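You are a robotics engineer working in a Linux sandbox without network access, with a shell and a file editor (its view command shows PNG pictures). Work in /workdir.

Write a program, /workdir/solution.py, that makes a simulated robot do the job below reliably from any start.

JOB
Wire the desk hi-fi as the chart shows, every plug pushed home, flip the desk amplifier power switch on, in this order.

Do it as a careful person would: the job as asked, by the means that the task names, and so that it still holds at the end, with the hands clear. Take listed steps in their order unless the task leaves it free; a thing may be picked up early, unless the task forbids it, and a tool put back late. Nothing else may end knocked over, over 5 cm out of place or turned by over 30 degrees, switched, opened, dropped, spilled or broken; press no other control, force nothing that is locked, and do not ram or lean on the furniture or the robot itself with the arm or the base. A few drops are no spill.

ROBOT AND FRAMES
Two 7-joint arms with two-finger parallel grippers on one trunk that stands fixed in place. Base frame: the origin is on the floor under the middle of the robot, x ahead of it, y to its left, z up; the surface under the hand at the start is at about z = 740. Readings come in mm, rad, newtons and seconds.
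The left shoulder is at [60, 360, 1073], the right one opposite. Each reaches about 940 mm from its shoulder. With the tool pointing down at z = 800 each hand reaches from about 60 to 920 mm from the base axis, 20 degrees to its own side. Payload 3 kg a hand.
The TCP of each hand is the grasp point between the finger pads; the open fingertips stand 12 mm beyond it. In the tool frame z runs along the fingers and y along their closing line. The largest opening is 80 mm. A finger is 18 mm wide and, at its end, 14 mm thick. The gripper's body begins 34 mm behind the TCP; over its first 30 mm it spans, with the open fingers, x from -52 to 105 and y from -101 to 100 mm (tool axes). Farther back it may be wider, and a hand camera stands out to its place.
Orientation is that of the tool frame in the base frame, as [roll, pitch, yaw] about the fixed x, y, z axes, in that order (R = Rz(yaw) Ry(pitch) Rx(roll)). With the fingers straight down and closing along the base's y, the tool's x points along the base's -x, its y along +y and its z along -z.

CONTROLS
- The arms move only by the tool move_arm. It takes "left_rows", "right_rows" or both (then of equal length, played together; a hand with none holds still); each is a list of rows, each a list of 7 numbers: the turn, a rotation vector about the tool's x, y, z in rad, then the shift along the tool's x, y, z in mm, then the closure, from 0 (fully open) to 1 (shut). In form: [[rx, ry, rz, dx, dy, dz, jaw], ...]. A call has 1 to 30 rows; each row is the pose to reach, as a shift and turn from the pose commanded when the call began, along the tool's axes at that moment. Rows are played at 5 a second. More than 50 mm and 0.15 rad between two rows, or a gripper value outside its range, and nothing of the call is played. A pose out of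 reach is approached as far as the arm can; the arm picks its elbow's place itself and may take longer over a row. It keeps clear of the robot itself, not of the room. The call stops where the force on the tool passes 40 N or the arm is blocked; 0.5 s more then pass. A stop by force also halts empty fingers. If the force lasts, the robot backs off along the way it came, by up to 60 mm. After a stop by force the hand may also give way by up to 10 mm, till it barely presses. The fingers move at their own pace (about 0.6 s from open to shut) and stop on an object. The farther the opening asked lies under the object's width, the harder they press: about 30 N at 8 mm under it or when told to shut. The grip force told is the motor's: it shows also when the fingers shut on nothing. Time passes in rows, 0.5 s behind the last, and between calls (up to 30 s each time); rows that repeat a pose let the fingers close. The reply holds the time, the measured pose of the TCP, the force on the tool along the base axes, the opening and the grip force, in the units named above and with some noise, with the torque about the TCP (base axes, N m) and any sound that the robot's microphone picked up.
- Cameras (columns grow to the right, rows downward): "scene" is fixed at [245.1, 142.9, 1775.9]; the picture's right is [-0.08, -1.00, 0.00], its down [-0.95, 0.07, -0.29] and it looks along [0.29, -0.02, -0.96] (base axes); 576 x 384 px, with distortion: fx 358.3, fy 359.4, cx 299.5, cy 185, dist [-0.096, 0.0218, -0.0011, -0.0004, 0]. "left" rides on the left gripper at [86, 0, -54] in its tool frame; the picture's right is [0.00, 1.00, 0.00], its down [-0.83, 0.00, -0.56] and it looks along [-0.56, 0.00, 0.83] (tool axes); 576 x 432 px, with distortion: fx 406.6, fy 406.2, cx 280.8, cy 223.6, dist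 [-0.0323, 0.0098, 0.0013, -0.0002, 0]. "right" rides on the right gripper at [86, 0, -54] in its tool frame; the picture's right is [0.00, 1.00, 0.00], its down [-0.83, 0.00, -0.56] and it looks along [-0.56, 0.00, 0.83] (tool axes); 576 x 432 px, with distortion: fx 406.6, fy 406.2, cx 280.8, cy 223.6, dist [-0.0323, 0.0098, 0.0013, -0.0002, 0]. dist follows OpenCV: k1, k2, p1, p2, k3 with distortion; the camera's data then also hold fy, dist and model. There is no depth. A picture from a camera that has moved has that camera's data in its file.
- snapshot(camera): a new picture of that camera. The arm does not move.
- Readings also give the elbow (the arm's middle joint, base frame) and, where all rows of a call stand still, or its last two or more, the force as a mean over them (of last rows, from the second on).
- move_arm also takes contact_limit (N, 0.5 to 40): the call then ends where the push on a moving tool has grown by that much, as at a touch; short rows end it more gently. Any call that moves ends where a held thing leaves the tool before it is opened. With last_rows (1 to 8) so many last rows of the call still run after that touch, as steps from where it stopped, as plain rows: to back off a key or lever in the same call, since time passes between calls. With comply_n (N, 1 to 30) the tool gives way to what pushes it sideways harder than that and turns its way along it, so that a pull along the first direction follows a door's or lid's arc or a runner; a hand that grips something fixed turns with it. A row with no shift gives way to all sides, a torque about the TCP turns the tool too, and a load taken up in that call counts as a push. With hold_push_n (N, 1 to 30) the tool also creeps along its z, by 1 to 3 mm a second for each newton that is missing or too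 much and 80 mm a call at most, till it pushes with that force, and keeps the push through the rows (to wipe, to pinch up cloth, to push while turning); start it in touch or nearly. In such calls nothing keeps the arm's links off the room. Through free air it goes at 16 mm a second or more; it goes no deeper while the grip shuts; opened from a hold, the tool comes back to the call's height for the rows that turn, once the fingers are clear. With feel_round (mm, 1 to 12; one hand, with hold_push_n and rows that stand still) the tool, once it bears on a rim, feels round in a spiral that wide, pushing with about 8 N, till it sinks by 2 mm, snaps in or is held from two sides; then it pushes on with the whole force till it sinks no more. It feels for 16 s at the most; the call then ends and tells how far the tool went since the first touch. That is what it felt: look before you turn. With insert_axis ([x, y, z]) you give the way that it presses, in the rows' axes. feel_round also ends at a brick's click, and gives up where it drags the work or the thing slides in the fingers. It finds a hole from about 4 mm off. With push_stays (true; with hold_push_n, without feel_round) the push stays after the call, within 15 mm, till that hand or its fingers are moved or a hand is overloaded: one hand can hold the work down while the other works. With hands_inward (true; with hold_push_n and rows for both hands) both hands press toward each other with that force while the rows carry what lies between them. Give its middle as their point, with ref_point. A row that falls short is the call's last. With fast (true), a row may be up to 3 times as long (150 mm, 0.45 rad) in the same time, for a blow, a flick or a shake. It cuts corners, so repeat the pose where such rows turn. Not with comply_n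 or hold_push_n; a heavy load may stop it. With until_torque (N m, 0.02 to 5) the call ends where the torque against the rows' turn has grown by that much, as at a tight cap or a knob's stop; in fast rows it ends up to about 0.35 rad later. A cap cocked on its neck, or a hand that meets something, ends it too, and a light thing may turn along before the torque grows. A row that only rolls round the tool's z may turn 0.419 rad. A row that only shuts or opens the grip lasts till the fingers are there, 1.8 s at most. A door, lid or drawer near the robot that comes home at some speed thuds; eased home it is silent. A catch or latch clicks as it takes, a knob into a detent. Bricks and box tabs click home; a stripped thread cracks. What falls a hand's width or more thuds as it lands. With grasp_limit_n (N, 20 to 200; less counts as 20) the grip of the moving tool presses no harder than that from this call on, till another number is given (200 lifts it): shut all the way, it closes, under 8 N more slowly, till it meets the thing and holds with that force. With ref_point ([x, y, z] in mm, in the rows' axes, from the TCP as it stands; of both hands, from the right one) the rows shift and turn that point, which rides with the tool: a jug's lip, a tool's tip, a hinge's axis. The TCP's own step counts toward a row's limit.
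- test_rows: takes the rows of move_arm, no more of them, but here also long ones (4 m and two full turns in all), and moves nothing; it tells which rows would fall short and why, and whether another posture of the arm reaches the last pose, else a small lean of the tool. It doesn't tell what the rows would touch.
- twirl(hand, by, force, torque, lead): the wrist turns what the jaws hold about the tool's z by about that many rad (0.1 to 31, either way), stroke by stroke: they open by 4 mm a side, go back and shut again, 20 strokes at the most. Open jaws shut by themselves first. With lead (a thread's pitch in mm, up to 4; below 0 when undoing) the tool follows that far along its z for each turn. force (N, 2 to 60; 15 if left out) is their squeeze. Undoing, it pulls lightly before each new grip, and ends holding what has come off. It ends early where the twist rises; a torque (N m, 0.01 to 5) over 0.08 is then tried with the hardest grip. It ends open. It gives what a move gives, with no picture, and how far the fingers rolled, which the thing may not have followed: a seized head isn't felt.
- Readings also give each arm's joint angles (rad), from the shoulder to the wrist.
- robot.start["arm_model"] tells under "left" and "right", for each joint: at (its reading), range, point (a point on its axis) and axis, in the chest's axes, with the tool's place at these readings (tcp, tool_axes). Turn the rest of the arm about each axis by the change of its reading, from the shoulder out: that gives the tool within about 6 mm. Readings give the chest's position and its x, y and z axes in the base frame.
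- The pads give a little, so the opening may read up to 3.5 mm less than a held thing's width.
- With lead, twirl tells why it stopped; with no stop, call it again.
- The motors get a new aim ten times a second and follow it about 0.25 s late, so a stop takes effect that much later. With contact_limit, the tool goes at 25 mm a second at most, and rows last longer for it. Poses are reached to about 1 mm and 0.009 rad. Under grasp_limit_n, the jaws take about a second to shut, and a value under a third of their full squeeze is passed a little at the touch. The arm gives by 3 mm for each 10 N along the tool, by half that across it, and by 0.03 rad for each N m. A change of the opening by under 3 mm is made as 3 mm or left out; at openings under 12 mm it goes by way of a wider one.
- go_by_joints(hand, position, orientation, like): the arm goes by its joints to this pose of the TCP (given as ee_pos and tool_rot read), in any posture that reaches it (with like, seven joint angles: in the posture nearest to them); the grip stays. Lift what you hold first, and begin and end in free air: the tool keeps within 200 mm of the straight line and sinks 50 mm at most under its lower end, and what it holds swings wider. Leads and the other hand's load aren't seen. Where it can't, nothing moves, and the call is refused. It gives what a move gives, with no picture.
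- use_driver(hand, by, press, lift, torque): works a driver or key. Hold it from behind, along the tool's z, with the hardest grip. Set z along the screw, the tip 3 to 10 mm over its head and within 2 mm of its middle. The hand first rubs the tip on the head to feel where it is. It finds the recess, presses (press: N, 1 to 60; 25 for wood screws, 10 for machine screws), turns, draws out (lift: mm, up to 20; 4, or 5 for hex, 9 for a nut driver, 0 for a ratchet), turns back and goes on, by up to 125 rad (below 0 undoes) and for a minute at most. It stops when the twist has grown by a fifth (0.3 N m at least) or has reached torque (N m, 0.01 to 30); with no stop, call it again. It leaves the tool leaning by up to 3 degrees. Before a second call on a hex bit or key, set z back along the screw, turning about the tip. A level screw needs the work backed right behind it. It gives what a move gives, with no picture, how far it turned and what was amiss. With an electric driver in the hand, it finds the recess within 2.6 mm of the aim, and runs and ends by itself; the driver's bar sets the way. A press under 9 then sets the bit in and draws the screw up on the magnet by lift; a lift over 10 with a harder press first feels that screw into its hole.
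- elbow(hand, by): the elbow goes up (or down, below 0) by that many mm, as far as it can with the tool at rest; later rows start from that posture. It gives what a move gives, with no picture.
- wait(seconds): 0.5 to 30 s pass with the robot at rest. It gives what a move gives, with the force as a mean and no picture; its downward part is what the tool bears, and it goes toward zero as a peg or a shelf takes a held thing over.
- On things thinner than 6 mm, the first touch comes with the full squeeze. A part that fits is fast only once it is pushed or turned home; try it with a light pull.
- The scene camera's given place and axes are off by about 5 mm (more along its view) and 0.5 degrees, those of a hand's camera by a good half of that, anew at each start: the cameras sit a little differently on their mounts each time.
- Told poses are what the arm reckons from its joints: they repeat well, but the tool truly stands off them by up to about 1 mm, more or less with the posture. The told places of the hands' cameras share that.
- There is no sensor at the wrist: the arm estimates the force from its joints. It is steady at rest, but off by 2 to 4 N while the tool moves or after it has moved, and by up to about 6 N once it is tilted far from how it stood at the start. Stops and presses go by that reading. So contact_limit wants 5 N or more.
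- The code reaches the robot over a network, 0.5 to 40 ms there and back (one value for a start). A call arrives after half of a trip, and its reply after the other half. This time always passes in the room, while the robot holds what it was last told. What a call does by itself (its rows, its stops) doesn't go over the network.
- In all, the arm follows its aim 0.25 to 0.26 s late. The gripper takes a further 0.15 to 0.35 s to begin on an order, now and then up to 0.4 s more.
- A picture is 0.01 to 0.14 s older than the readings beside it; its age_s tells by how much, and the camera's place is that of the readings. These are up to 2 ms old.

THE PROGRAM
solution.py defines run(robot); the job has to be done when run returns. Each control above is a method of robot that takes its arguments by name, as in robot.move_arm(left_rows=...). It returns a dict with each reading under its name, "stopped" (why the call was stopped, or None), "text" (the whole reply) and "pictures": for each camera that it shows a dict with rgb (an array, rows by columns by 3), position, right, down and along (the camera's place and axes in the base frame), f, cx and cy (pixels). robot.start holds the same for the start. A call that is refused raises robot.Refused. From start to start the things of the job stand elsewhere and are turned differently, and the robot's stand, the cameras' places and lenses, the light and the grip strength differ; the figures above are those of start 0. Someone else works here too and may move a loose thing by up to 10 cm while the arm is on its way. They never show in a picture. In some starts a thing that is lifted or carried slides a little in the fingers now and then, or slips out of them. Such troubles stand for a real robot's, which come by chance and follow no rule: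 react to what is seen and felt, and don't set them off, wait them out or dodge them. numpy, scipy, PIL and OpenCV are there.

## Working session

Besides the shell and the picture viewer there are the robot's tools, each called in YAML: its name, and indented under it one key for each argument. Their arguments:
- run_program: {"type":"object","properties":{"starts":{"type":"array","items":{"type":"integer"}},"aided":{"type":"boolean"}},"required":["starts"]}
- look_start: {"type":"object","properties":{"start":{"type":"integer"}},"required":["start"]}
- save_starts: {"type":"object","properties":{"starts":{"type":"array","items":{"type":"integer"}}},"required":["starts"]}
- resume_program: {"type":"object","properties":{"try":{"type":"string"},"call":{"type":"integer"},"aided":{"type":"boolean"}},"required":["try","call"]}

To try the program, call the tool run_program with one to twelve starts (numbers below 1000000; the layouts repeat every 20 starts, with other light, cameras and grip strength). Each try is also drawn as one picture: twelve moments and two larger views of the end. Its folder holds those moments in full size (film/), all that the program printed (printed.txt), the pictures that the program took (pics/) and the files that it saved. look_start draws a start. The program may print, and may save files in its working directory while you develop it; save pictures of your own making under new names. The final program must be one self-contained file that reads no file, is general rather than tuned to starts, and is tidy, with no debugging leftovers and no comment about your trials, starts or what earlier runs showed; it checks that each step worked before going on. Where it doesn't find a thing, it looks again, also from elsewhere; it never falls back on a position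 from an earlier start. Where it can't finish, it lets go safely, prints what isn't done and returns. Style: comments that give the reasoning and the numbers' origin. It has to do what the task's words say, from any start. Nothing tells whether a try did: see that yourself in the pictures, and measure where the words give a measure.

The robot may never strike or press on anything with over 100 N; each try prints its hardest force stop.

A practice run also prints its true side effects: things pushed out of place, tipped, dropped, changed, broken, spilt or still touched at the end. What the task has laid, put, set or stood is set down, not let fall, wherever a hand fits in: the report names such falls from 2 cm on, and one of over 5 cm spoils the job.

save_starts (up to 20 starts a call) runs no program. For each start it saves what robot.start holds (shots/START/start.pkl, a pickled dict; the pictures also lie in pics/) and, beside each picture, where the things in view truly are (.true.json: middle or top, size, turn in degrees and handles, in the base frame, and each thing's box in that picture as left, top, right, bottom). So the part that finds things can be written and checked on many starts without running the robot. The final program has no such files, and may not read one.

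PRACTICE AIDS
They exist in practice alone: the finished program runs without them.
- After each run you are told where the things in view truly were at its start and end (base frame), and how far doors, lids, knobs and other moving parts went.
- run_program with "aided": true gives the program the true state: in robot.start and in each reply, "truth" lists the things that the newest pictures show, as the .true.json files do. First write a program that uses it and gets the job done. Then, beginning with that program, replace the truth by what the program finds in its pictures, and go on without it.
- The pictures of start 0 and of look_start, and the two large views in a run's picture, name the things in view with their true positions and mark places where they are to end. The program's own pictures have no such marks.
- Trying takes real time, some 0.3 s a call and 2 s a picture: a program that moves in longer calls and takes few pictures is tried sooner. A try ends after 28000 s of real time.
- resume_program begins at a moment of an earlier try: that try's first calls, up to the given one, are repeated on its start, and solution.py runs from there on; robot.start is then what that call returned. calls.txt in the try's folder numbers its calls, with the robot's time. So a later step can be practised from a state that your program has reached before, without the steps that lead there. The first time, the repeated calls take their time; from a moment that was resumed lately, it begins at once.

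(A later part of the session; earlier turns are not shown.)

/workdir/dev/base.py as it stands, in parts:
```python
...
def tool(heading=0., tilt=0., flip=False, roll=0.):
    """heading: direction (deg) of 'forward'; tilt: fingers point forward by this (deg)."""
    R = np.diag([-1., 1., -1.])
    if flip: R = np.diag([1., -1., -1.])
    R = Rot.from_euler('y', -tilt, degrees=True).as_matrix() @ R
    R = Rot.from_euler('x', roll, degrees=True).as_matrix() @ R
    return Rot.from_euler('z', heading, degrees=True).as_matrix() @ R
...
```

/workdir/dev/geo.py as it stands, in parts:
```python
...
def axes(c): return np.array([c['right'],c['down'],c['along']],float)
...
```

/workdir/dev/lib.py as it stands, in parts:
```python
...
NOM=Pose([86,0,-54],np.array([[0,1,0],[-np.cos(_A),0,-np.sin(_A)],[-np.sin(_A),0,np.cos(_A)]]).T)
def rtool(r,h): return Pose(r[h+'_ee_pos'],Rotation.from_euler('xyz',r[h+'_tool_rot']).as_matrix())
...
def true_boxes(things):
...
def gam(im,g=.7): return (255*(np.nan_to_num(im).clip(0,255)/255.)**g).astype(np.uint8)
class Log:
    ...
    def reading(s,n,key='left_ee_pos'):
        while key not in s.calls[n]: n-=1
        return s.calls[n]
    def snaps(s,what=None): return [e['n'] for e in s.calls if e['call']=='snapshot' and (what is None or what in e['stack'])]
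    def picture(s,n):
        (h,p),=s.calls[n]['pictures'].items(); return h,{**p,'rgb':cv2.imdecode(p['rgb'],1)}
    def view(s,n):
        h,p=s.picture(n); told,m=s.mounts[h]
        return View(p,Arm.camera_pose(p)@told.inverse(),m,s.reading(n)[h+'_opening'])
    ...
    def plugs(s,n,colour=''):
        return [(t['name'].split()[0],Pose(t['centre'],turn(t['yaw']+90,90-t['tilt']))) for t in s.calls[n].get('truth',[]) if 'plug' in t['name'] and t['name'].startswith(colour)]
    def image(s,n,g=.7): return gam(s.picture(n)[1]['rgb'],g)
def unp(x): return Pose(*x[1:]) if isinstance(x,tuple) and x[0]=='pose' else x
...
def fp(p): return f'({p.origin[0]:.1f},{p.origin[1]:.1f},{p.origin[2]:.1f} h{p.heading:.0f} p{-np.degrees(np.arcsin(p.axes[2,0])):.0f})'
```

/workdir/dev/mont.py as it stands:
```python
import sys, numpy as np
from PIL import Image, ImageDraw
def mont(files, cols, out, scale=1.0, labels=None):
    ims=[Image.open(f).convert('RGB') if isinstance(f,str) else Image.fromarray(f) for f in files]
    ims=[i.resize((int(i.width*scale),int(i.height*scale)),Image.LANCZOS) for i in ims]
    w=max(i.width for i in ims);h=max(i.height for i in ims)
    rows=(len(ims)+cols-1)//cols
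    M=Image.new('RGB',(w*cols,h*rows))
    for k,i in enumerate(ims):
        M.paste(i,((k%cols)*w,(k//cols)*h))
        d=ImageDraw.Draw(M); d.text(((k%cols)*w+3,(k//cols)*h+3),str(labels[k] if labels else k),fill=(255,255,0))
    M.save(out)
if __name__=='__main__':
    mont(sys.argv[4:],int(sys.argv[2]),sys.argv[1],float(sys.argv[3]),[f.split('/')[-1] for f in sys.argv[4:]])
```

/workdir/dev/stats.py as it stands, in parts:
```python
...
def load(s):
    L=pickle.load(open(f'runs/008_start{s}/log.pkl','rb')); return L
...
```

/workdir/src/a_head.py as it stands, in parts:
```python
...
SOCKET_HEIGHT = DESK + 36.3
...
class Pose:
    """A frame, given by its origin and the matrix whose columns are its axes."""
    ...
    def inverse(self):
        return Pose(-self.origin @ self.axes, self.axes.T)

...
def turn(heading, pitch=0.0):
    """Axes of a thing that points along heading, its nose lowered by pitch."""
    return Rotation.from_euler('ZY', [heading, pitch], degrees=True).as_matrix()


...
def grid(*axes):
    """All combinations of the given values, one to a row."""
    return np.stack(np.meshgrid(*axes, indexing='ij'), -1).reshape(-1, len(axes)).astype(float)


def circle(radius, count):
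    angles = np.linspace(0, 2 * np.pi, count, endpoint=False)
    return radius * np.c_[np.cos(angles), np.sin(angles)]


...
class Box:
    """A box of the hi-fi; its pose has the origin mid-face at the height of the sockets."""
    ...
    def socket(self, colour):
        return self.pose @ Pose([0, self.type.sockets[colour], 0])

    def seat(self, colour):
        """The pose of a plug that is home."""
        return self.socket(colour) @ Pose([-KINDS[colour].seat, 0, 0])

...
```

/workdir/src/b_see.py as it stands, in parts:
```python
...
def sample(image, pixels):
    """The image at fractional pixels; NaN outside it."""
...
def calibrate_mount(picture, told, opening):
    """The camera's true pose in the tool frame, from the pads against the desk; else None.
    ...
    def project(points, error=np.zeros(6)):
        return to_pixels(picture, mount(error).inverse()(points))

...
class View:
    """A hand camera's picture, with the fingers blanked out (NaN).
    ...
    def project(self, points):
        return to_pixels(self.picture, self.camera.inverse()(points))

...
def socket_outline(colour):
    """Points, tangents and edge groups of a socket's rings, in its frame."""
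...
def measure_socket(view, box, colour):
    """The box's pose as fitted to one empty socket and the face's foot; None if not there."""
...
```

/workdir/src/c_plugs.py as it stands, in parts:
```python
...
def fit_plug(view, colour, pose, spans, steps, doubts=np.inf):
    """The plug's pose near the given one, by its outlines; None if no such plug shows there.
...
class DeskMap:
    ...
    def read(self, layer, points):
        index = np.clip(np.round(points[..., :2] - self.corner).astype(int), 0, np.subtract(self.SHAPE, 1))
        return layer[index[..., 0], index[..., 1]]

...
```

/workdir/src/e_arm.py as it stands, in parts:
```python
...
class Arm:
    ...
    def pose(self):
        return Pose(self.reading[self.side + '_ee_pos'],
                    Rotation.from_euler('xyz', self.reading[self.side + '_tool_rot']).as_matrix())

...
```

```bash
cd /workdir && cat > /tmp/b.py <<'E'
exec(open('/workdir/dev/lib.py').read())
np.set_printoptions(suppress=True,linewidth=200)
for s in range(102,111):
    L=pickle.load(open(f'runs/008_start{s}/log.pkl','rb')); TH=[x for t,h,r in L for x in r['truth']]; TB=true_boxes(TH)
    M={h:calibrate_mount(r['pictures'][h],NOM,r[h+'_opening']) for t,h,r in L if t=='cal'}
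    for H in ('left','right'):
      R={'face':[],'survey':[],'top':[]}
      for t,h,r in L:
        if h!=H: continue
        v=View(r['pictures'][h],rtool(r,h),M[h],80)
        if t in('face','survey'):
          for n,P in TB.items():
            b=Box(n,P)
            for c in b.type.sockets:
                S=b.socket(c).origin;u=v.project(S)
                if not(60<u[0]<516 and 20<u[1]<330) or v.camera.inverse()(S)[2]<50: continue
                p=measure_socket(v,b,c)
                if p: R[t].append(np.r_[P.axes.T@(Box(n,p).socket(c).origin-S),u[1],*(v.camera.origin-S)[[0,2]]])
        if t=='top':
          for x in r['truth']:
            if 'plug' in x['name']:
                P=Pose(x['centre'],turn(x['yaw']+90)); u=v.project(P.origin)
                if not(50<u[0]<526 and 40<u[1]<330): continue
                q=fit_plug(v,x['name'].split()[0],P,(5,4,0,4,0),(.7,.7,1,2,1))
                if q: R['top'].append(q.origin-P.origin)
      print(s,H[0],(NOM.axes.T@(M[H].origin-NOM.origin)).round(1),'face',np.median(R['face'],0)[[0,1,3,4,5]].round(1),'surv',np.median(R['survey'],0)[:2].round(1),'top',np.median(R['top'],0)[:2].round(1))
E
python3 /tmp/b.py
```

```text
102 l [0.2 0.5 3.2] face [  -1.1    2.7  283.  -190.1  122.5] surv [-1.9  5.4] top [-1.5  2.9]
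102 r [-0.  -1.1  1.5] face [  -0.7   -0.   281.6 -192.4  122.1] surv [0.4 0.2] top [-0.4  0.9]
103 l [ 2.1 -0.1  1.5] face [  -0.5    0.   285.4 -195.2  123.2] surv [-0.2  0.1] top [-0.5  0.3]
103 r [-1.8  3.1 -1.1] face [   1.9    0.7  274.9 -192.2  126.9] surv [3.6 2.6] top [1.7 0.2]
104 l [-1.2  2.6  1.3] face [  -0.4    0.1  272.4 -189.1  124.4] surv [-0.2 -0.5] top [-0.6  0.3]
104 r [ 0.2 -1.   5.3] face [   0.9    0.3  283.8 -188.   119.5] surv [0.9 0.1] top [ 0.7 -0.5]
105 l [ 1.8 -2.6 -0.1] face [  -1.    -0.6  284.9 -194.5  121.8] surv [-0.7 -0.9] top [-1.3 -0.2]
105 r [0.3 1.1 5.6] face [  -1.2   -0.4  281.4 -189.7  120.8] surv [-0.6  0.3] top [-0.9  0.9]
106 l [-2.3  0.2  0.3] face [   1.1   -0.   286.8 -197.8  122.5] surv [ 2.8 -1.1] top [ 0.9 -0.4]
106 r [3.2 1.7 1.8] face [  -0.     0.6  276.6 -188.6  123.2] surv [2.3 2.3] top [0.1 0.9]
107 l [-1.1 -2.3  1.6] face [   0.6   -0.6  285.7 -192.7  121. ] surv [ 0.9 -0.6] top [ 0.7 -0.8]
107 r [-2.   1.1  4.6] face [  -0.7   -1.   277.7 -187.3  121.2] surv [-0.6  0.7] top [-0.6 -0.4]
108 l [-3.7  1.  -8.1] face [  -1.3   -0.   280.2 -202.5  129.3] surv [-2.1 -0.7] top [-0.7 -1.4]
108 r [-2.5  0.4 -4.9] face [  -1.7    0.1  278.3 -195.9  127.1] surv [-1.2  0.1] top [-1.5  0.7]
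109 l [-1.7  1.   0.8] face [  -0.3   -0.   281.4 -191.1  123.5] surv [-1.2  0.5] top [-0.6 -0.7]
109 r [-4.7 -1.5  0.9] face [  -0.6    0.4  282.3 -192.1  122.1] surv [-1.5  1.4] top [-0.2  0.4]
110 l [-0.4  3.1 -4.3] face [   0.7    0.   288.8 -210.1  128.3] surv [ 2.2 -1.9] top [ 0.8 -0.4]
110 r [-0.2 -1.   2. ] face [  -3.    -0.9  290.1 -200.6  121.3] surv [-2.1 -0.1] top [-1.4  0.2]
```

```bash
cd /workdir && cat > /tmp/b.py <<'E'
exec(open('/workdir/dev/lib.py').read())
np.set_printoptions(suppress=True,linewidth=200)
for run in ('009_start4','009_start10'):
  L=Log(run)
  for e in L.events:
    if e['event']=='push':
        n=e['n']; h=e['side']; c=L.calls[n]; seat=unp(e['args'][0])
        nxt=[k for k in L.snaps() if k>n][0]
        P=[(col,fp(q)) for col,q in L.plugs(nxt) if np.linalg.norm(q.origin-seat.origin)<45]
        print(n,h[0],np.round(L.reading(n-1)[h+'_ee_pos']),'->',c[h+'_ee_pos'],'dt',round(c['time']-L.reading(n-1)['time'],1),np.round(c[h+'_ft_force']),c[h+'_opening'],re.findall(r'touch: (.*)|heard: (.*)',c['text']),P)
print(L.calls[n]['text'])
L=Log('009_start4'); print(L.calls[69]['text'])
E
python3 /tmp/b.py
```

```text
69 l [556. 122. 788.] -> [565.8, 122.5, 787.5] dt 17.7 [-8.  2. -3.] 12.6 [('[1.3, 0.8, 0.2]', '')] [('orange', '(563.0,130.0,747.0 h17 p-0)')]
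72 l [557. 122. 791.] -> [566.5, 122.3, 791.0] dt 17.9 [-8.  1. -2.] 12.6 [('[0.7, 1.0, 0.2]', '')] [('orange', '(563.0,130.0,747.0 h17 p-0)')]
73 l [566. 122. 791.] -> [567.1, 123.9, 791.2] dt 16.8 [-9.  3. -3.] 12.6 [('[0.6, 1.3, 0.2]', '')] [('orange', '(563.0,130.0,747.0 h17 p-0)')]
139 l [554. 122. 787.] -> [564.8, 120.6, 787.5] dt 17.7 [-8.  1. -1.] 12.6 [('[0.6, -1.5, 0.8]', '')] [('orange', '(562.0,125.0,747.0 h18 p-0)')]
140 l [565. 121. 788.] -> [565.4, 119.2, 788.1] dt 16.7 [-11.   2.   2.] 12.6 [('[0.5, -1.5, 0.6]', '')] [('orange', '(562.0,125.0,747.0 h18 p-0)')]
164 l [554. 122. 787.] -> [581.9, 122.3, 785.2] dt 6.7 [-2. -1. -1.] 12.2 [('[16.0, 0.0, -1.3]', ''), ('', 'snap')] [('orange', '(584.0,123.0,776.0 h-0 p-0)')]
188 l [557. 209. 787.] -> [577.3, 208.5, 786.2] dt 4.7 [-0. -1. -1.] 12.2 [('[8.0, -0.5, -0.8]', ''), ('', 'snap')] [('orange', '(584.0,210.0,777.0 h1 p2)')]
212 l [555.  77. 787.] -> [568.4, 77.9, 787.7] dt 17.9 [-8.  1. -2.] 12.2 [('[2.1, 1.2, 0.6]', '')] [('white', '(568.0,79.0,747.0 h-19 p0)')]
213 l [568.  78. 788.] -> [572.7, 77.1, 789.3] dt 16.7 [-11.   3.  -0.] 12.6 [('[4.1, -0.7, 1.9]', '')] [('white', '(568.0,79.0,747.0 h-19 p0)')]
241 r [559. -36. 786.] -> [583.2, -35.1, 784.8] dt 5.4 [ 3. -2. -0.] 12.2 [('[13.2, 0.4, -2.2]', ''), ('', 'snap')] [('white', '(584.0,-35.0,776.0 h-0 p-0)')]
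264 l [556.  75. 788.] -> [565.8, 73.5, 788.9] dt 17.7 [-8.  1.  1.] 12.2 [('[1.0, -1.9, 0.2]', '')] [('white', '(575.0,77.0,747.0 h7 p-0)')]
265 l [566.  74. 789.] -> [566.7, 72.9, 789.6] dt 16.7 [-10.   3.   0.] 12.2 [('[0.9, -0.7, 0.6]', '')] [('white', '(575.0,77.0,747.0 h7 p-0)')]
289 l [554.  76. 789.] -> [566.7, 75.4, 789.4] dt 18.1 [-10.   2.   0.] 12.2 [('[1.3, -0.6, 0.7]', '')] [('white', '(570.0,76.0,747.0 h6 p-0)')]
290 l [567.  75. 789.] -> [568.4, 75.6, 788.7] dt 16.7 [-9. -0. -2.] 12.2 [('[1.6, 0.7, -0.7]', '')] [('white', '(570.0,76.0,747.0 h6 p-0)')]
314 l [556.  75. 789.] -> [566.5, 73.3, 788.8] dt 17.7 [-9.  2.  1.] 12.6 [('[1.8, -1.4, 0.3]', '')] [('white', '(571.0,75.0,747.0 h5 p1)')]
315 l [566.  73. 789.] -> [566.6, 72.8, 788.3] dt 16.7 [-7.  0. -1.] 12.6 [('[0.0, -0.5, -0.5]', '')] [('white', '(571.0,75.0,747.0 h5 p1)')]
339 l [554.  76. 788.] -> [565.0, 76.4, 788.3] dt 17.9 [-9.  1. -3.] 12.2 [('[0.9, 0.4, 0.6]', '')] [('white', '(573.0,77.0,747.0 h5 p1)')]
340 l [565.  76. 788.] -> [566.1, 74.4, 788.5] dt 16.7 [-8.  1. -1.] 12.2 [('[1.0, -2.0, 0.2]', '')] [('white', '(573.0,77.0,747.0 h5 p1)')]
364 l [546.  76. 787.] -> [584.3, 74.4, 783.7] dt 12.3 [-1.  0. -1.] 12.6 [('[25.1, -1.4, -2.4]', '')] [('white', '(593.0,73.0,786.0 h-20 p-84)')]
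365 l [584.  74. 784.] -> [584.0, 73.9, 784.9] dt 16.9 [-8.  3. -2.] 12.6 [('[0.0, 0.0, 1.0]', '')] [('white', '(593.0,73.0,786.0 h-20 p-84)')]
390 r [560. -78. 786.] -> [579.0, -77.1, 785.6] dt 4.9 [ 0. -3. -0.] 12.2 [('[7.9, -0.1, -0.4]', ''), ('', 'snap')] [('white', '(584.0,-34.0,776.0 h-1 p-1)'), ('red', '(584.0,-77.0,777.0 h1 p3)')]
48 l [607. 122. 784.] -> [623.0, 124.6, 779.3] dt 13.2 [-1. -0. -1.] 12.4 [('[5.6, 3.0, -4.5]', '')] [('orange', '(631.0,128.0,774.0 h-2 p-4)')]
49 l [623. 125. 779.] -> [624.4, 127.9, 779.7] dt 7.4 [-2. -0. -0.] 12.4 [('[1.4, 3.2, 0.7]', '')] [('orange', '(631.0,128.0,774.0 h-2 p-4)')]
189 l [590. 111. 783.] -> [618.3, 116.6, 792.7] dt 5.2 [-2.  0.  0.] 12.4 [('[22.3, 5.4, 9.3]', '')] [('orange', '(606.0,106.0,772.0 h-47 p3)'), ('orange', '(631.0,129.0,774.0 h-9 p-4)')]
190 l [618. 117. 793.] -> [618.3, 114.1, 792.5] dt 16.9 [-8. -4.  4.] 12.4 [('[-0.1, -2.3, -0.2]', '')] [('orange', '(606.0,106.0,772.0 h-47 p3)'), ('orange', '(631.0,129.0,774.0 h-9 p-4)')]
222 l [608.  83. 787.] -> [628.9, 79.1, 785.3] dt 5.0 [-2.  0. -0.] 12.1 [('[9.9, -3.1, -1.2]', ''), ('', 'snap')] [('orange', '(607.0,102.0,771.0 h-48 p5)'), ('orange', '(631.0,126.0,775.0 h-7 p-4)'), ('white', '(634.0,80.0,777.0 h-1 p2)')]
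247 r [605. -38. 786.] -> [620.7, -37.8, 785.9] dt 3.8 [-1. -2.  0.] 12.4 [('[6.2, -0.3, -0.2]', ''), ('', 'snap')] [('white', '(629.0,-39.0,776.0 h-4 p1)')]
277 r [597. -78. 785.] -> [614.9, -79.3, 785.6] dt 4.5 [-3. -4. -1.] 12.1 [('[8.4, -0.4, 0.1]', ''), ('', 'snap')] [('white', '(629.0,-39.0,776.0 h-4 p0)'), ('red', '(626.0,-81.0,776.0 h-4 p1)')]
time: 396.7
left_ee_pos: [400.6, 390.7, 1080.7]
left_tool_rot: [3.138, 0.002, 3.138]
left_ft_force: [1.1, -0.6, 0.3]
left_mean force: [1.05, -0.65, 1.09]
left_wrist_torque: [0.08, 0.18, -0.05]
left_opening: 79.7
left_grasp_force: 0.1
left_joint angles: [2.29, 0.85, -2.48, 2.639, 0.501, 1.271, -0.541]
left_elbow: [-30.1, 180.0, 1330.9]
right_ee_pos: [614.9, -79.3, 785.6]
right_tool_rot: [-3.132, 0.311, 3.072]
right_ft_force: [-2.6, -4.3, -0.6]
right_mean force: [-10.44, -3.49, 0.46]
right_wrist_torque: [0.17, -0.12, 0.02]
right_opening: 12.1
right_grasp_force: 43.7
right_joint angles: [1.054, 0.735, -0.506, 2.065, 0.532, 0.213, 0.264]
right_elbow: [226.0, -149.0, 1259.1]
right joints allow a turn about the tool's z of: [2.269, -5.061]
the right tool went since the first touch: [8.4, -0.4, 0.1]
chest position: [0.1, 0.1, 1073.1]
chest axes: [[1.0, 0.0, -0.0001], [0.0, 1.0, 0.0], [0.0001, 0.0, 1.0]]
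heard: snap
stopped in row 10 (right hand): it sank and bears again, or is held from two sides; the commanded pose is now the measured one
time: 106.1
left_ee_pos: [565.8, 122.5, 787.5]
left_tool_rot: [-3.121, 0.579, -3.128]
left_ft_force: [-7.6, 1.9, -3.2]
left_mean force: [-7.25, 0.58, -0.61]
left_wrist_torque: [0.04, -0.14, 0.17]
left_opening: 12.6
left_grasp_force: 29.7
left_joint angles: [1.107, 0.702, -0.597, 2.41, -0.04, -0.347, 0.764]
left_elbow: [216.0, 152.0, 1270.1]
right_ee_pos: [400.0, -389.9, 1080.3]
right_tool_rot: [-3.136, 0.0, -3.138]
right_ft_force: [1.2, -2.0, 0.2]
right_mean force: [0.86, -0.63, 0.53]
right_wrist_torque: [0.01, 0.16, 0.0]
right_opening: 80.1
right_grasp_force: 0.0
right_joint angles: [-0.023, -0.665, -0.058, 2.665, -0.044, 1.14, -0.052]
right_elbow: [-70.2, -362.0, 1372.2]
left joints allow a turn about the tool's z of: [5.585, -2.618]
the left tool went since the first touch: [1.3, 0.8, 0.2]
chest position: [-0.2, -0.2, 1072.8]
chest axes: [[1.0, 0.0, 0.0002], [0.0, 1.0, 0.0001], [-0.0002, -0.0001, 1.0]]
```

```bash
cd /workdir && cat > /tmp/b.py <<'E'
exec(open('/workdir/dev/lib.py').read())
L=Log('009_start10')
im=[]
print(L.snaps('locate_socket'))
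for n in (15,36,L.snaps('locate_socket')[-4]):
    v=L.view(n); I=L.image(n); 
    S=Box('converter',Pose([650,83,SOCKET_HEIGHT]))
    k=3;I=cv2.resize(I,None,fx=k,fy=k,interpolation=cv2.INTER_CUBIC)
    pts=[S.socket(c)(socket_outline(c)[0]) for c in ('orange','white','red')]+[S.pose(grid([0],np.arange(-70,71,4),np.array([740,748,806])-SOCKET_HEIGHT))]
    for q in v.project(np.vstack(pts)): cv2.circle(I,tuple(((q+.5)*k-.5).round().astype(int).tolist()),1,(0,255,255),-1)
    im.append(I[620:1050,100:1500])
from PIL import Image
Image.fromarray(np.vstack(im[1:])).save('view/a.png')
E
python3 /tmp/b.py
```

```text
[15, 36, 61, 72, 93, 114, 135, 156, 177, 210, 235, 265, 288, 309, 330, 351, 372, 393, 414, 435, 456, 477, 498]
```

View /workdir/view/a.png

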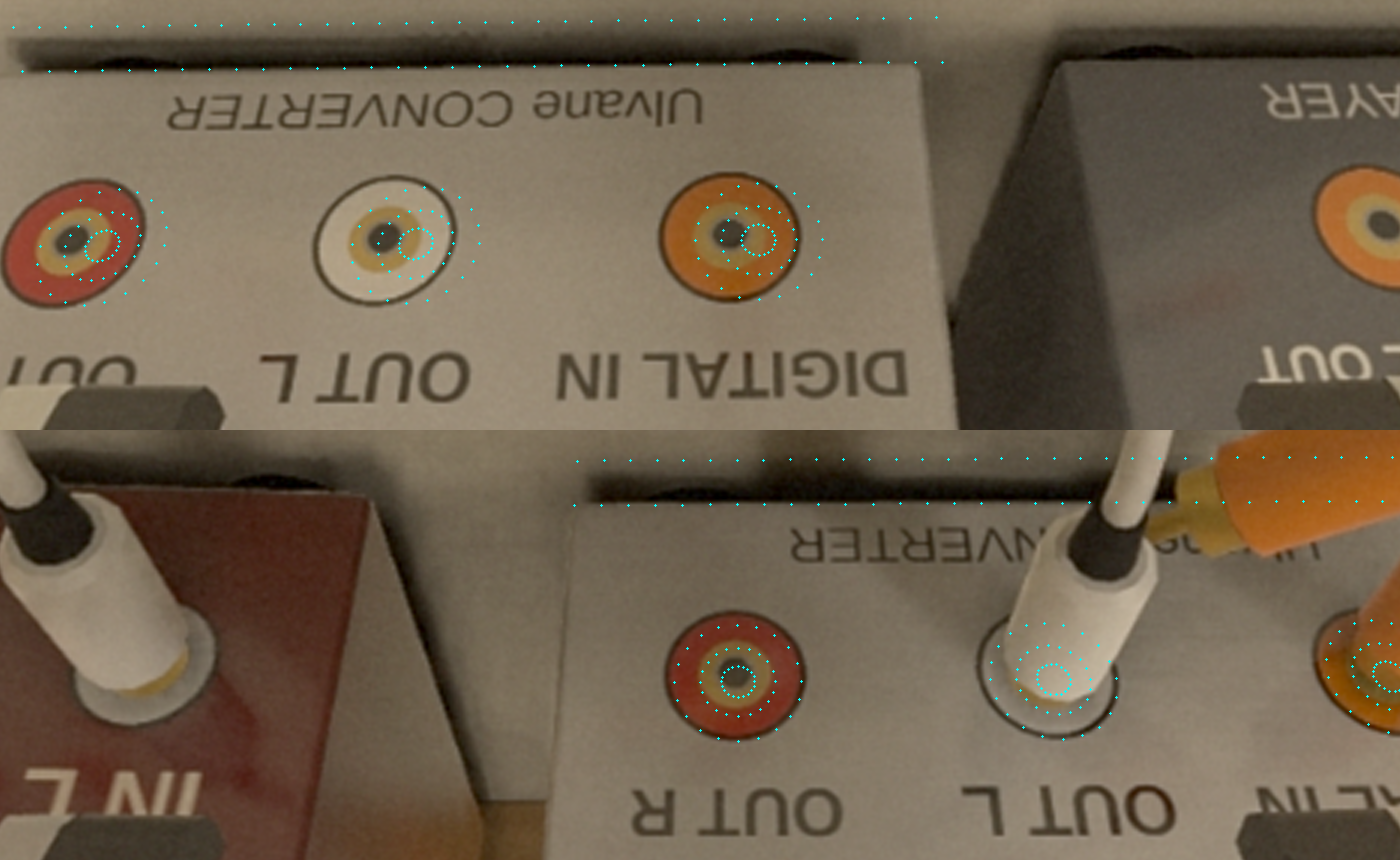

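```bash
cd /workdir && cat > /tmp/b.py <<'E'
exec(open('/workdir/dev/lib.py').read())
im=[];lab=[]
for run,sel in (('009_start4',(24,66,209,238,361,387)),('009_start10',(24,45,186,244,274,297))):
  L=Log(run); print(L.snaps('measure_hold'))
  for n in sel:
    if n not in L.snaps('measure_hold'): continue
    v=L.view(n); I=L.image(n,.6); k=4
    c=v.project(v.tool([2,0,4]))
    I=cv2.resize(I,None,fx=k,fy=k,interpolation=cv2.INTER_CUBIC)
    P=[(col,q) for col,q in L.plugs(n) if q.origin[2]>785]
    im.append(cv2.getRectSubPix(I,(360,440),tuple(map(float,c*k)))); lab.append(f'{n} '+(fp(v.tool.inverse()@P[0][1]) if P else ''))
mont(im,4,'view/a.png',1,lab); print(lab)
E
python3 /tmp/b.py
```

```text
[24, 45, 66, 94, 115, 136, 161, 185, 209, 238, 261, 286, 311, 336, 361, 387, 462, 483, 504, 542, 563]
[24, 45, 81, 102, 123, 144, 165, 186, 219, 244, 274, 297, 318, 339, 360, 381, 402, 423, 444, 465, 486, 507]
['24 (-3.1,0.4,10.8 h0 p-21)', '66 (-4.1,0.4,12.0 h-4 p-24)', '209 (-3.7,-0.0,9.7 h-0 p-21)', '238 (-3.3,0.4,10.5 h-0 p-22)', '361 (-10.5,-0.5,13.0 h-9 p-22)', '387 (-99.5,149.6,5.6 h20 p83)', '24 (-2.6,0.1,10.9 h-2 p-22)', '45 (-0.6,0.6,8.6 h-7 p-31)', '186 (-3.5,-0.1,8.6 h-21 p-31)', '244 (-5.4,-0.9,12.1 h9 p-22)', '274 (-9.0,-1.0,13.0 h1 p-22)', '297 (-1.7,0.3,9.2 h-8 p-22)']
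```

View /workdir/view/a.png

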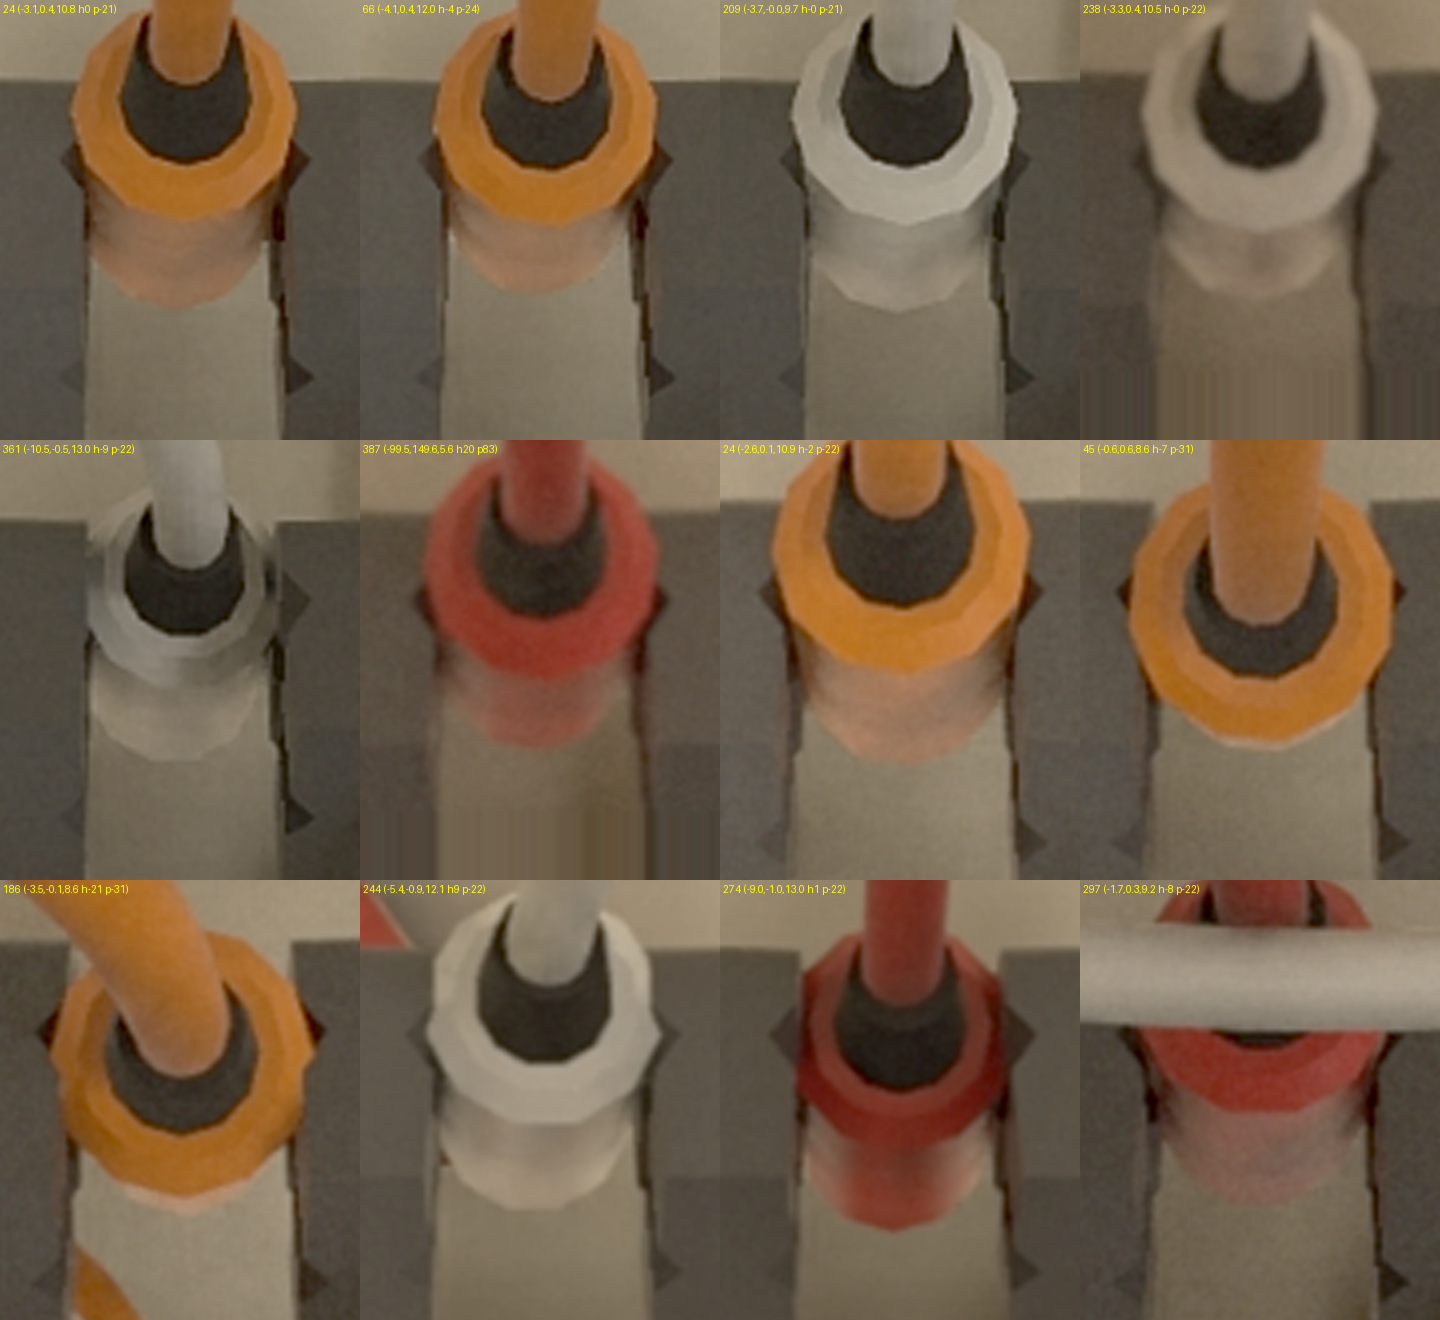

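```bash
cd /workdir && tail -n +150 runs/009_start4/trace.txt | cut -c1-190 | grep -v "get_clear\|connect" | head -50; echo; grep -v "get_clear\|connect" runs/009_start10/trace.txt | cut -c1-190 | sed -n '5,32p;48,75p'; cat > /tmp/b.py <<'E'
exec(open('/workdir/dev/lib.py').read())
L=Log('009_start10')
for n in (12,24,33,36,38,45,): print(n,L.calls[n]['stack'][-2:],[(c,fp(q)) for c,q in L.plugs(n,'orange')])
E
python3 /tmp/b.py
```

```text
#429-432 find_plug red converter -> [P(525.3,21.0,747.0 h20 p-0) .]
#432-433 choose_grasp . red P(525.3,21.0,747.0 h20 p-0) converter False -> G(c10 P(520.4,18.5,755.5 h30 p22) o34 firm=True)
#435-437 take red P(525.3,21.0,747.0 h20 p-0) G(c10 P(520.4,18.5,755.5 h30 p22) o34 firm=True) !! the red plug is not where it was
#438-441 find_plug red converter -> [P(525.5,20.7,747.0 h20 p-0) .]
#441-442 choose_grasp . red P(525.5,20.7,747.0 h20 p-0) converter False -> G(c11 P(514.8,15.5,755.5 h30 p22) o33 firm=True)
#444-446 take red P(525.5,20.7,747.0 h20 p-0) G(c11 P(514.8,15.5,755.5 h30 p22) o33 firm=True) !! the red plug is not where it was
#447-450 find_plug red converter -> [P(525.5,21.1,747.0 h20 p-0) .]
#450-451 choose_grasp . red P(525.5,21.1,747.0 h20 p-0) converter False -> G(c11 P(520.2,19.9,755.5 h10 p22) o28 firm=True)
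#453-460 take red P(525.5,21.1,747.0 h20 p-0) G(c11 P(520.2,19.9,755.5 h10 p22) o28 firm=True) -> [P(-2.1,-0.0,9.9 h-0 p-22) True]
#460-462 measure_hold red converter P(-2.1,-0.0,9.9 h-0 p-22) !! the red plug does not sit well in the fingers
#462-467 set_down P(492.2,33.6,755.5 h-1 p22) -> None
#468-471 find_plug red converter -> [P(503.3,35.5,747.0 h29 p-0) .]
#471-472 choose_grasp . red P(503.3,35.5,747.0 h29 p-0) converter False -> G(c5 P(498.5,32.9,755.5 h29 p22) o24 firm=True)
#474-481 take red P(503.3,35.5,747.0 h29 p-0) G(c5 P(498.5,32.9,755.5 h29 p22) o24 firm=True) -> [P(-1.9,-0.0,9.9 h-0 p-22) True]
#481-483 measure_hold red converter P(-1.9,-0.0,9.9 h-0 p-22) !! the red plug does not sit well in the fingers
#483-488 set_down P(492.0,34.4,755.5 h-1 p22) -> None
#489-492 find_plug red converter -> [P(502.8,36.7,747.0 h28 p-0) .]
#492-493 choose_grasp . red P(502.8,36.7,747.0 h28 p-0) converter False -> G(c10 P(498.0,34.1,755.5 h28 p22) o24 firm=True)
#495-502 take red P(502.8,36.7,747.0 h28 p-0) G(c10 P(498.0,34.1,755.5 h28 p22) o24 firm=True) -> [P(-1.8,0.0,9.8 h0 p-22) True]
#502-504 measure_hold red converter P(-1.8,0.0,9.8 h0 p-22) !! the red plug does not sit well in the fingers
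   #507 ['set_down'] stopped in row 6 (left hand): the force on the tool changed by as much as was asked; the commanded pose now lies on the row's line, as far along as th []
#504-510 set_down P(492.3,34.5,755.5 h-1 p22) -> None
#511-514 find_plug red converter -> [P(503.4,37.4,747.0 h18 p-0) .]
#514-515 choose_grasp . red P(503.4,37.4,747.0 h18 p-0) converter False -> G(c85 P(494.7,31.5,758.3 h50 p5) o43 firm=False)
#515-522 take red P(503.4,37.4,747.0 h18 p-0) G(c85 P(494.7,31.5,758.3 h50 p5) o43 firm=False) -> [P(-9.1,0.0,11.5 h0 p-5) True]
#522-527 set_down P(478.9,12.1,757.7 h-1 p5) -> None
#527-530 find_plug red converter -> [P(495.1,15.4,747.0 h15 p-0) .]
#530-531 choose_grasp . red P(495.1,15.4,747.0 h15 p-0) converter False -> G(c0 P(489.8,14.0,755.5 h15 p22) o30 firm=True)
#533-540 take red P(495.1,15.4,747.0 h15 p-0) G(c0 P(489.8,14.0,755.5 h15 p22) o30 firm=True) -> [P(-1.9,-0.0,10.0 h-0 p-22) True]
#540-542 measure_hold red converter P(-1.9,-0.0,10.0 h-0 p-22) !! the red plug does not sit well in the fingers
#542-547 set_down P(491.2,33.5,755.5 h-2 p22) -> None
#548-551 find_plug red converter -> [P(500.9,33.0,747.0 h10 p-0) .]
#551-552 choose_grasp . red P(500.9,33.0,747.0 h10 p-0) converter False -> G(c6 P(495.4,32.1,755.5 h10 p22) o30 firm=True)
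#554-561 take red P(500.9,33.0,747.0 h10 p-0) G(c6 P(495.4,32.1,755.5 h10 p22) o30 firm=True) -> [P(-2.1,0.0,9.8 h0 p-22) True]
#561-563 measure_hold red converter P(-2.1,0.0,9.8 h0 p-22) !! the red plug does not sit well in the fingers
#563-568 set_down P(492.0,34.3,755.5 h-2 p22) -> None

#24-29 set_down P(548.3,121.9,755.5 h0 p22) -> None
#30-33 find_plug orange converter -> [P(556.0,122.5,747.0 h0 p-0) .]
#33-34 choose_grasp . orange P(556.0,122.5,747.0 h0 p-0) converter True -> G(c0 P(550.5,122.5,755.5 h0 p22) o30 firm=True)
#36-43 take orange P(556.0,122.5,747.0 h0 p-0) G(c0 P(550.5,122.5,755.5 h0 p22) o30 firm=True) -> [P(-2.0,0.0,10.4 h0 p-22) True]
#43-45 measure_hold orange converter P(-2.0,0.0,10.4 h0 p-22) -> P(-4.0,0.0,14.2 h0 p-41)
   #48 ['push'] stopped in row 10 (left hand): it sank and bears again, or is held from two sides; the commanded pose is now the measured one ['the left tool went since the first touch: [5.6
#47-48 push P(632.9,121.6,776.3 h0 p-0) -> False
   #49 ['push'] stopped in row 10 (left hand): it sank and bears again, or is held from two sides; the commanded pose is now the measured one ['the left tool went since the first touch: [1.4
#48-49 push P(632.9,121.6,776.3 h0 p-0) -> False
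#51-55 sticks_out orange P(632.9,121.6,776.3 h0 p-0) -> None
#51-55 confirm orange converter !! the orange plug is not in the converter
#55-58 find_plug orange converter -> [P(639.3,124.3,747.0 h-2 p-0) .]
#58-59 choose_grasp . orange P(639.3,124.3,747.0 h-2 p-0) converter True -> G(c10 P(627.3,124.8,755.5 h-2 p22) o30 firm=True)
#61-63 take orange P(639.3,124.3,747.0 h-2 p-0) G(c10 P(627.3,124.8,755.5 h-2 p22) o30 firm=True) !! the orange plug is not where it was
#64-69 find_plug orange converter -> [P(496.9,278.6,747.0 h69 p-0) .]
#69-70 choose_grasp . orange P(496.9,278.6,747.0 h69 p-0) converter True -> G(c0 P(495.0,273.4,755.5 h69 p22) o30 firm=True)
#72-79 take orange P(496.9,278.6,747.0 h69 p-0) G(c0 P(495.0,273.4,755.5 h69 p22) o30 firm=True) -> [P(-1.9,0.0,10.1 h0 p-22) True]
#79-81 measure_hold orange converter P(-1.9,0.0,10.1 h0 p-22) !! the orange plug does not sit well in the fingers
#81-86 set_down P(527.5,118.8,755.5 h11 p22) -> None
#87-90 find_plug orange converter -> [P(534.3,132.7,747.0 h31 p-0) .]
#90-91 choose_grasp . orange P(534.3,132.7,747.0 h31 p-0) converter True -> G(c0 P(529.6,129.9,755.5 h31 p22) o30 firm=True)
#93-100 take orange P(534.3,132.7,747.0 h31 p-0) G(c0 P(529.6,129.9,755.5 h31 p22) o30 firm=True) -> [P(-1.7,0.0,9.8 h0 p-22) True]
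#100-102 measure_hold orange converter P(-1.7,0.0,9.8 h0 p-22) !! the orange plug does not sit well in the fingers
#102-107 set_down P(531.7,116.9,755.5 h10 p22) -> None
#108-111 find_plug orange converter -> [P(542.3,132.1,747.0 h22 p-0) .]
#111-112 choose_grasp . orange P(542.3,132.1,747.0 h22 p-0) converter True -> G(c1 P(537.2,130.0,755.5 h22 p22) o30 firm=True)
#114-121 take orange P(542.3,132.1,747.0 h22 p-0) G(c1 P(537.2,130.0,755.5 h22 p22) o30 firm=True) -> [P(-2.3,0.0,10.4 h0 p-22) True]
#121-123 measure_hold orange converter P(-2.3,0.0,10.4 h0 p-22) !! the orange plug does not sit well in the fingers
   #189 ['push'] stopped in row 10 (left hand): it sank and bears again, or is held from two sides; the commanded pose is now the measured one ['the left tool went since the first touch: [22
#188-189 push P(615.3,114.9,776.3 h10 p-0) -> False
#189-190 push P(615.3,114.9,776.3 h10 p-0) -> False
#192-196 sticks_out orange P(615.3,114.9,776.3 h10 p-0) -> None
#192-196 confirm orange converter !! the orange plug is not in the converter
#196-199 find_plug orange converter -> [P(615.4,101.7,747.0 h-47 p-0) .]
#199-199 choose_grasp . orange P(615.4,101.7,747.0 h-47 p-0) converter True -> None
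#199-202 find_plug orange player -> [P(599.0,124.0,747.0 h-175 p0) .]
#202-202 choose_grasp . orange P(599.0,124.0,747.0 h-175 p0) player True -> None
#202-207 find_plug white converter -> [P(477.6,126.1,747.0 h-13 p-0) .]
#207-208 choose_grasp . white P(477.6,126.1,747.0 h-13 p-0) converter True -> G(c0 P(472.3,127.4,755.5 h-13 p22) o30 firm=True)
#210-217 take white P(477.6,126.1,747.0 h-13 p-0) G(c0 P(472.3,127.4,755.5 h-13 p22) o30 firm=True) -> [P(-2.1,0.0,10.4 h0 p-22) True]
#217-219 measure_hold white converter P(-2.1,0.0,10.4 h0 p-22) -> P(-5.0,0.0,12.8 h0 p-20)
   #222 ['push'] stopped in row 10 (left hand): it sank and bears again, or is held from two sides; the commanded pose is now the measured one ['the left tool went since the first touch: [9.
#221-222 push P(630.9,81.8,776.3 h-2 p-0) -> True
#224-228 sticks_out white P(630.9,81.8,776.3 h-2 p-0) -> -1.0
#229-232 find_plug white amplifier -> [P(477.1,10.1,747.0 h-53 p-0) .]
#232-233 choose_grasp . white P(477.1,10.1,747.0 h-53 p-0) amplifier False -> G(c5 P(471.7,17.2,755.5 h-53 p22) o30 firm=True)
#235-242 take white P(477.1,10.1,747.0 h-53 p-0) G(c5 P(471.7,17.2,755.5 h-53 p22) o30 firm=True) -> [P(-4.8,-0.0,11.3 h-0 p-22) True]
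#242-244 measure_hold white amplifier P(-4.8,-0.0,11.3 h-0 p-22) -> P(-6.1,-0.0,12.7 h-0 p-21)
   #247 ['push'] stopped in row 10 (right hand): it sank and bears again, or is held from two sides; the commanded pose is now the measured one ['the right tool went since the first touch: [
#246-247 push P(629.9,-38.8,776.3 h-4 p-0) -> True
#249-251 sticks_out white P(629.9,-38.8,776.3 h-4 p-0) -> 0.1
#252-255 find_plug orange converter -> [P(615.0,96.1,747.0 h-46 p-0) .]
#255-255 choose_grasp . orange P(615.0,96.1,747.0 h-46 p-0) converter True -> None
#255-258 find_plug orange player -> [P(641.1,120.6,747.0 h-2 p-0) .]
#258-258 choose_grasp . orange P(641.1,120.6,747.0 h-2 p-0) player True -> None
#259-262 find_plug red amplifier -> [P(586.1,-58.0,747.0 h25 p-0) .]
12 ['find_plug', 'look_down'] [('orange', '(495.0,320.0,747.0 h24 p-0)'), ('orange', '(536.0,229.0,747.0 h25 p-0)')]
24 ['connect', 'measure_hold'] [('orange', '(491.0,290.0,748.0 h60 p6)'), ('orange', '(549.0,122.0,801.0 h2 p34)')]
33 ['find_plug', 'look_down'] [('orange', '(494.0,286.0,747.0 h48 p-0)'), ('orange', '(556.0,123.0,748.0 h1 p10)')]
36 ['locate_socket', 'look_at_socket'] [('orange', '(494.0,286.0,747.0 h48 p-0)'), ('orange', '(556.0,123.0,748.0 h1 p10)')]
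38 ['connect', 'take'] [('orange', '(494.0,286.0,747.0 h48 p-0)'), ('orange', '(556.0,123.0,748.0 h1 p10)')]
45 ['connect', 'measure_hold'] [('orange', '(494.0,284.0,749.0 h62 p15)'), ('orange', '(548.0,122.0,804.0 h7 p43)')]
```

```bash
cd /workdir && cat > /tmp/b.py <<'E'
exec(open('/workdir/dev/lib.py').read())
ims=[];lab=[]
for s in range(102,111):
    L=pickle.load(open(f'runs/008_start{s}/log.pkl','rb'))
    M={h:calibrate_mount(r['pictures'][h],NOM,r[h+'_opening']) for t,h,r in L if t=='cal'}
    seen=set()
    for t,h,r in L:
        if t!='top': continue
        v=View(r['pictures'][h],rtool(r,h),M[h],80)
        for x in r['truth']:
            if 'banana' in x['name'] and tuple(x['centre']) not in seen:
                P=Pose(x['centre'],turn(x['yaw']+90)); u=v.project(P.origin)
                if not(50<u[0]<526 and 40<u[1]<330): continue
                seen.add(tuple(x['centre']))
                g=P(grid(np.arange(34,-40,-.5),np.arange(25,-25,-.5),[5]))
                ims.append(gam(sample(v.picture['rgb'].astype(np.float32),v.project(g)).reshape(148,100,3),.6)); lab.append(s)
mont(ims,12,'view/a.png',1,lab)
E
python3 /tmp/b.py; ls runs/006_start0 runs/007_start0; cat runs/007_start0/printed.txt | cut -c1-200 | head -40
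```

```text
runs/006_start0:
calls.txt
film
film.png
log.pkl
pics
printed.txt
solution.py

runs/007_start0:
calls.txt
film
film.png
log.pkl
pics
printed.txt
solution.py
{'stopped': None, 'text': 'every row is in reach', 'every row is in reach': '', 'truth': [{'name': 'orange digital lead', 'centre': [509.0, 333.0, 743.0], 'corners': [[471.0, 358.0, 742.0], [497.0, 28
left 560 ['every row is i', 'every row is i', 'every row is i', 'every row is i', 'every row is i', 'every row is i', 'every row is i', 'every row is i', 'every row is i', 'every row is i', 'every row
left 450 ['every row is i', 'every row is i', 'every row is i', 'every row is i', 'every row is i', 'every row is i', 'every row is i', 'every row is i', 'every row is i', 'every row is i', 'every row
left 350 ['every row is i', 'every row is i', 'every row is i', 'every row is i', 'every row is i', 'every row is i', 'every row is i', 'every row is i', 'every row is i', 'every row is i', 'every row
left 200 ['every row is i', 'every row is i', 'every row is i', 'every row is i', 'every row is i', 'every row is i', 'every row is i', 'every row is i', 'every row is i', 'every row is i', 'every row
left 50 ['every row is i', 'every row is i', 'every row is i', 'every row is i', 'every row is i', 'every row is i', 'every row is i', 'every row is i', 'every row is i', 'every row is i', 'every row 
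left -50 ['every row is i', 'every row is i', 'every row is i', 'every row is i', 'every row is i', 'every row is i', 'every row is i', 'every row is i', 'every row is i', 'every row is i', 'every row
right -400 ['every row is i', 'every row is i', 'every row is i', 'every row is i', 'every row is i', 'every row is i', 'every row is i', 'every row is i', 'every row is i', 'every row is i', 'every r
right -300 ['every row is i', 'every row is i', 'every row is i', 'every row is i', 'every row is i', 'every row is i', 'every row is i', 'every row is i', 'every row is i', 'every row is i', 'every r
right -150 ['every row is i', 'every row is i', 'every row is i', 'every row is i', 'every row is i', 'every row is i', 'every row is i', 'every row is i', 'every row is i', 'every row is i', 'every r
{'stopped': None, 'text': 'every row is in reach', 'every row is in reach': '', 'truth': [{'name': 'orange digital lead', 'centre': [509.0, 333.0, 743.0], 'corners': [[471.0, 358.0, 742.0], [497.0, 28
right 0 ['every row is i', 'every row is i', 'every row is i', 'every row is i', 'every row is i', 'every row is i', 'every row is i', 'every row is i', 'every row is i', 'every row is i', 'every row 
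right 120 ['every row is i', 'every row is i', 'every row is i', 'every row is i', 'every row is i', 'every row is i', 'every row is i', 'every row is i', 'every row is i', 'right hand wou', 'right ha
   box 27 [623.3, 494.9, 790.2] F [-1.9, -0.6, -0.5] T [-0.1, -0.16, 0.08] open 0.0 23.4 stopped in row 11 (left hand): the force on the tool changed t 9.4
   box 20 [615.7, 494.6, 791.0] F [-2.5, -0.6, -0.5] T [0.04, -0.23, -0.1] open 0.0 23.4 stopped in row 8 (left hand): the force on the tool changed  t 14.0
   body 27 [649.7, 600.0, 789.4] F [-2.0, -2.4, 0.4] T [0.15, -0.15, 0.05] open 0.0 23.3 stopped in row 19 (left hand): the force on the tool changed t 21.2
   body 15 [642.0, 600.4, 789.6] F [-0.9, -1.0, -0.6] T [-0.05, -0.08, 0.06] open 0.0 23.3 stopped in row 16 (left hand): the force on the tool changed t 27.9
   desk 27 [600.2, 559.6, 755.2] F [-2.2, -0.7, 0.7] T [0.3, -0.12, 0.13] open 0.0 23.7 stopped in row 15 (left hand): the force on the tool changed t 33.6
   desk 31 [600.0, 560.2, 755.3] F [0.1, -1.4, -0.1] T [0.22, -0.04, 0.25] open 0.0 23.4 stopped in row 16 (left hand): the force on the tool changed t 38.7
   desk 35 [600.3, 559.8, 755.3] F [-2.1, -1.9, 0.8] T [0.2, 0.01, 0.41] open 0.0 23.6 stopped in row 15 (left hand): the force on the tool changed t 43.7
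   down [504.5, -235.5, 755.6] F [0.9, 0.2, 1.0] T [-0.06, 0.22, 0.1] open 46.0 0.0 None t 51.9
   grip [505.1, -236.4, 755.2] F [0.9, 0.4, 0.4] T [-0.04, 0.38, -0.01] open 31.2 30.0 None t 53.1
      T green banana plug [544.0, -120.0, 747.0] -100.0 90
      T green banana plug [522.0, -240.0, 747.0] -100.0 90
    [505.5, -236.0, 784.8] F [1.0, -0.1, -1.5] T [0.06, 0.35, -0.11] open 31.2 30.0 None t 54.3
      T green banana plug [544.0, -120.0, 747.0] -100.0 90
      T green banana plug [522.0, -239.0, 777.0] -100.0 90
      T green banana plug [548.0, -118.0, 747.0] -72.0 90
      T green banana plug [611.0, -268.0, 776.0] -89.0 90
   feel [615.4, -266.8, 784.7] F [-2.7, -0.2, -2.1] T [-0.13, -0.04, 0.0] open 31.2 29.7 stopped in row 10 (right hand): it sank and bears again, or  t 61.2
      ['the right tool went since the first touch: [11.2, 0.8, 0.5]', 'heard: snap']
      T green banana plug [549.0, -117.0, 747.0] -63.0 90
      T green banana plug [633.0, -267.0, 776.0] -89.0 89
      T right desk speaker [719.0, -266.0, 835.0] -89.0 0
      T blue banana plug [436.0, -99.0, 747.0] -98.0 88
      T green banana plug [549.0, -117.0, 747.0] -63.0 90
      T green banana plug [633.0, -267.0, 776.0] -89.0 90
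   down [533.5, -126.2, 758.7] F [0.3, 0.2, 2.7] T [0.02, 0.11, 0.01] open 47.0 0.0 stopped in row 4 (right hand): the force on the tool changed t 71.7
go right [ 533.  -125.2  755.7] err [-1.2  2.1  2.5] 0.0096 F [-0.5, 3.5, 8.6] open 31.1 None t 73.3 [] q [-0.625, 0.929, 0.888, 2.244, -2.112, 0.475, 1.459]
   grip [531.8, -123.1, 758.2] F [-0.5, 3.5, 8.6] T [0.21, 0.2, -0.06] open 31.1 29.9 None t 73.3
```

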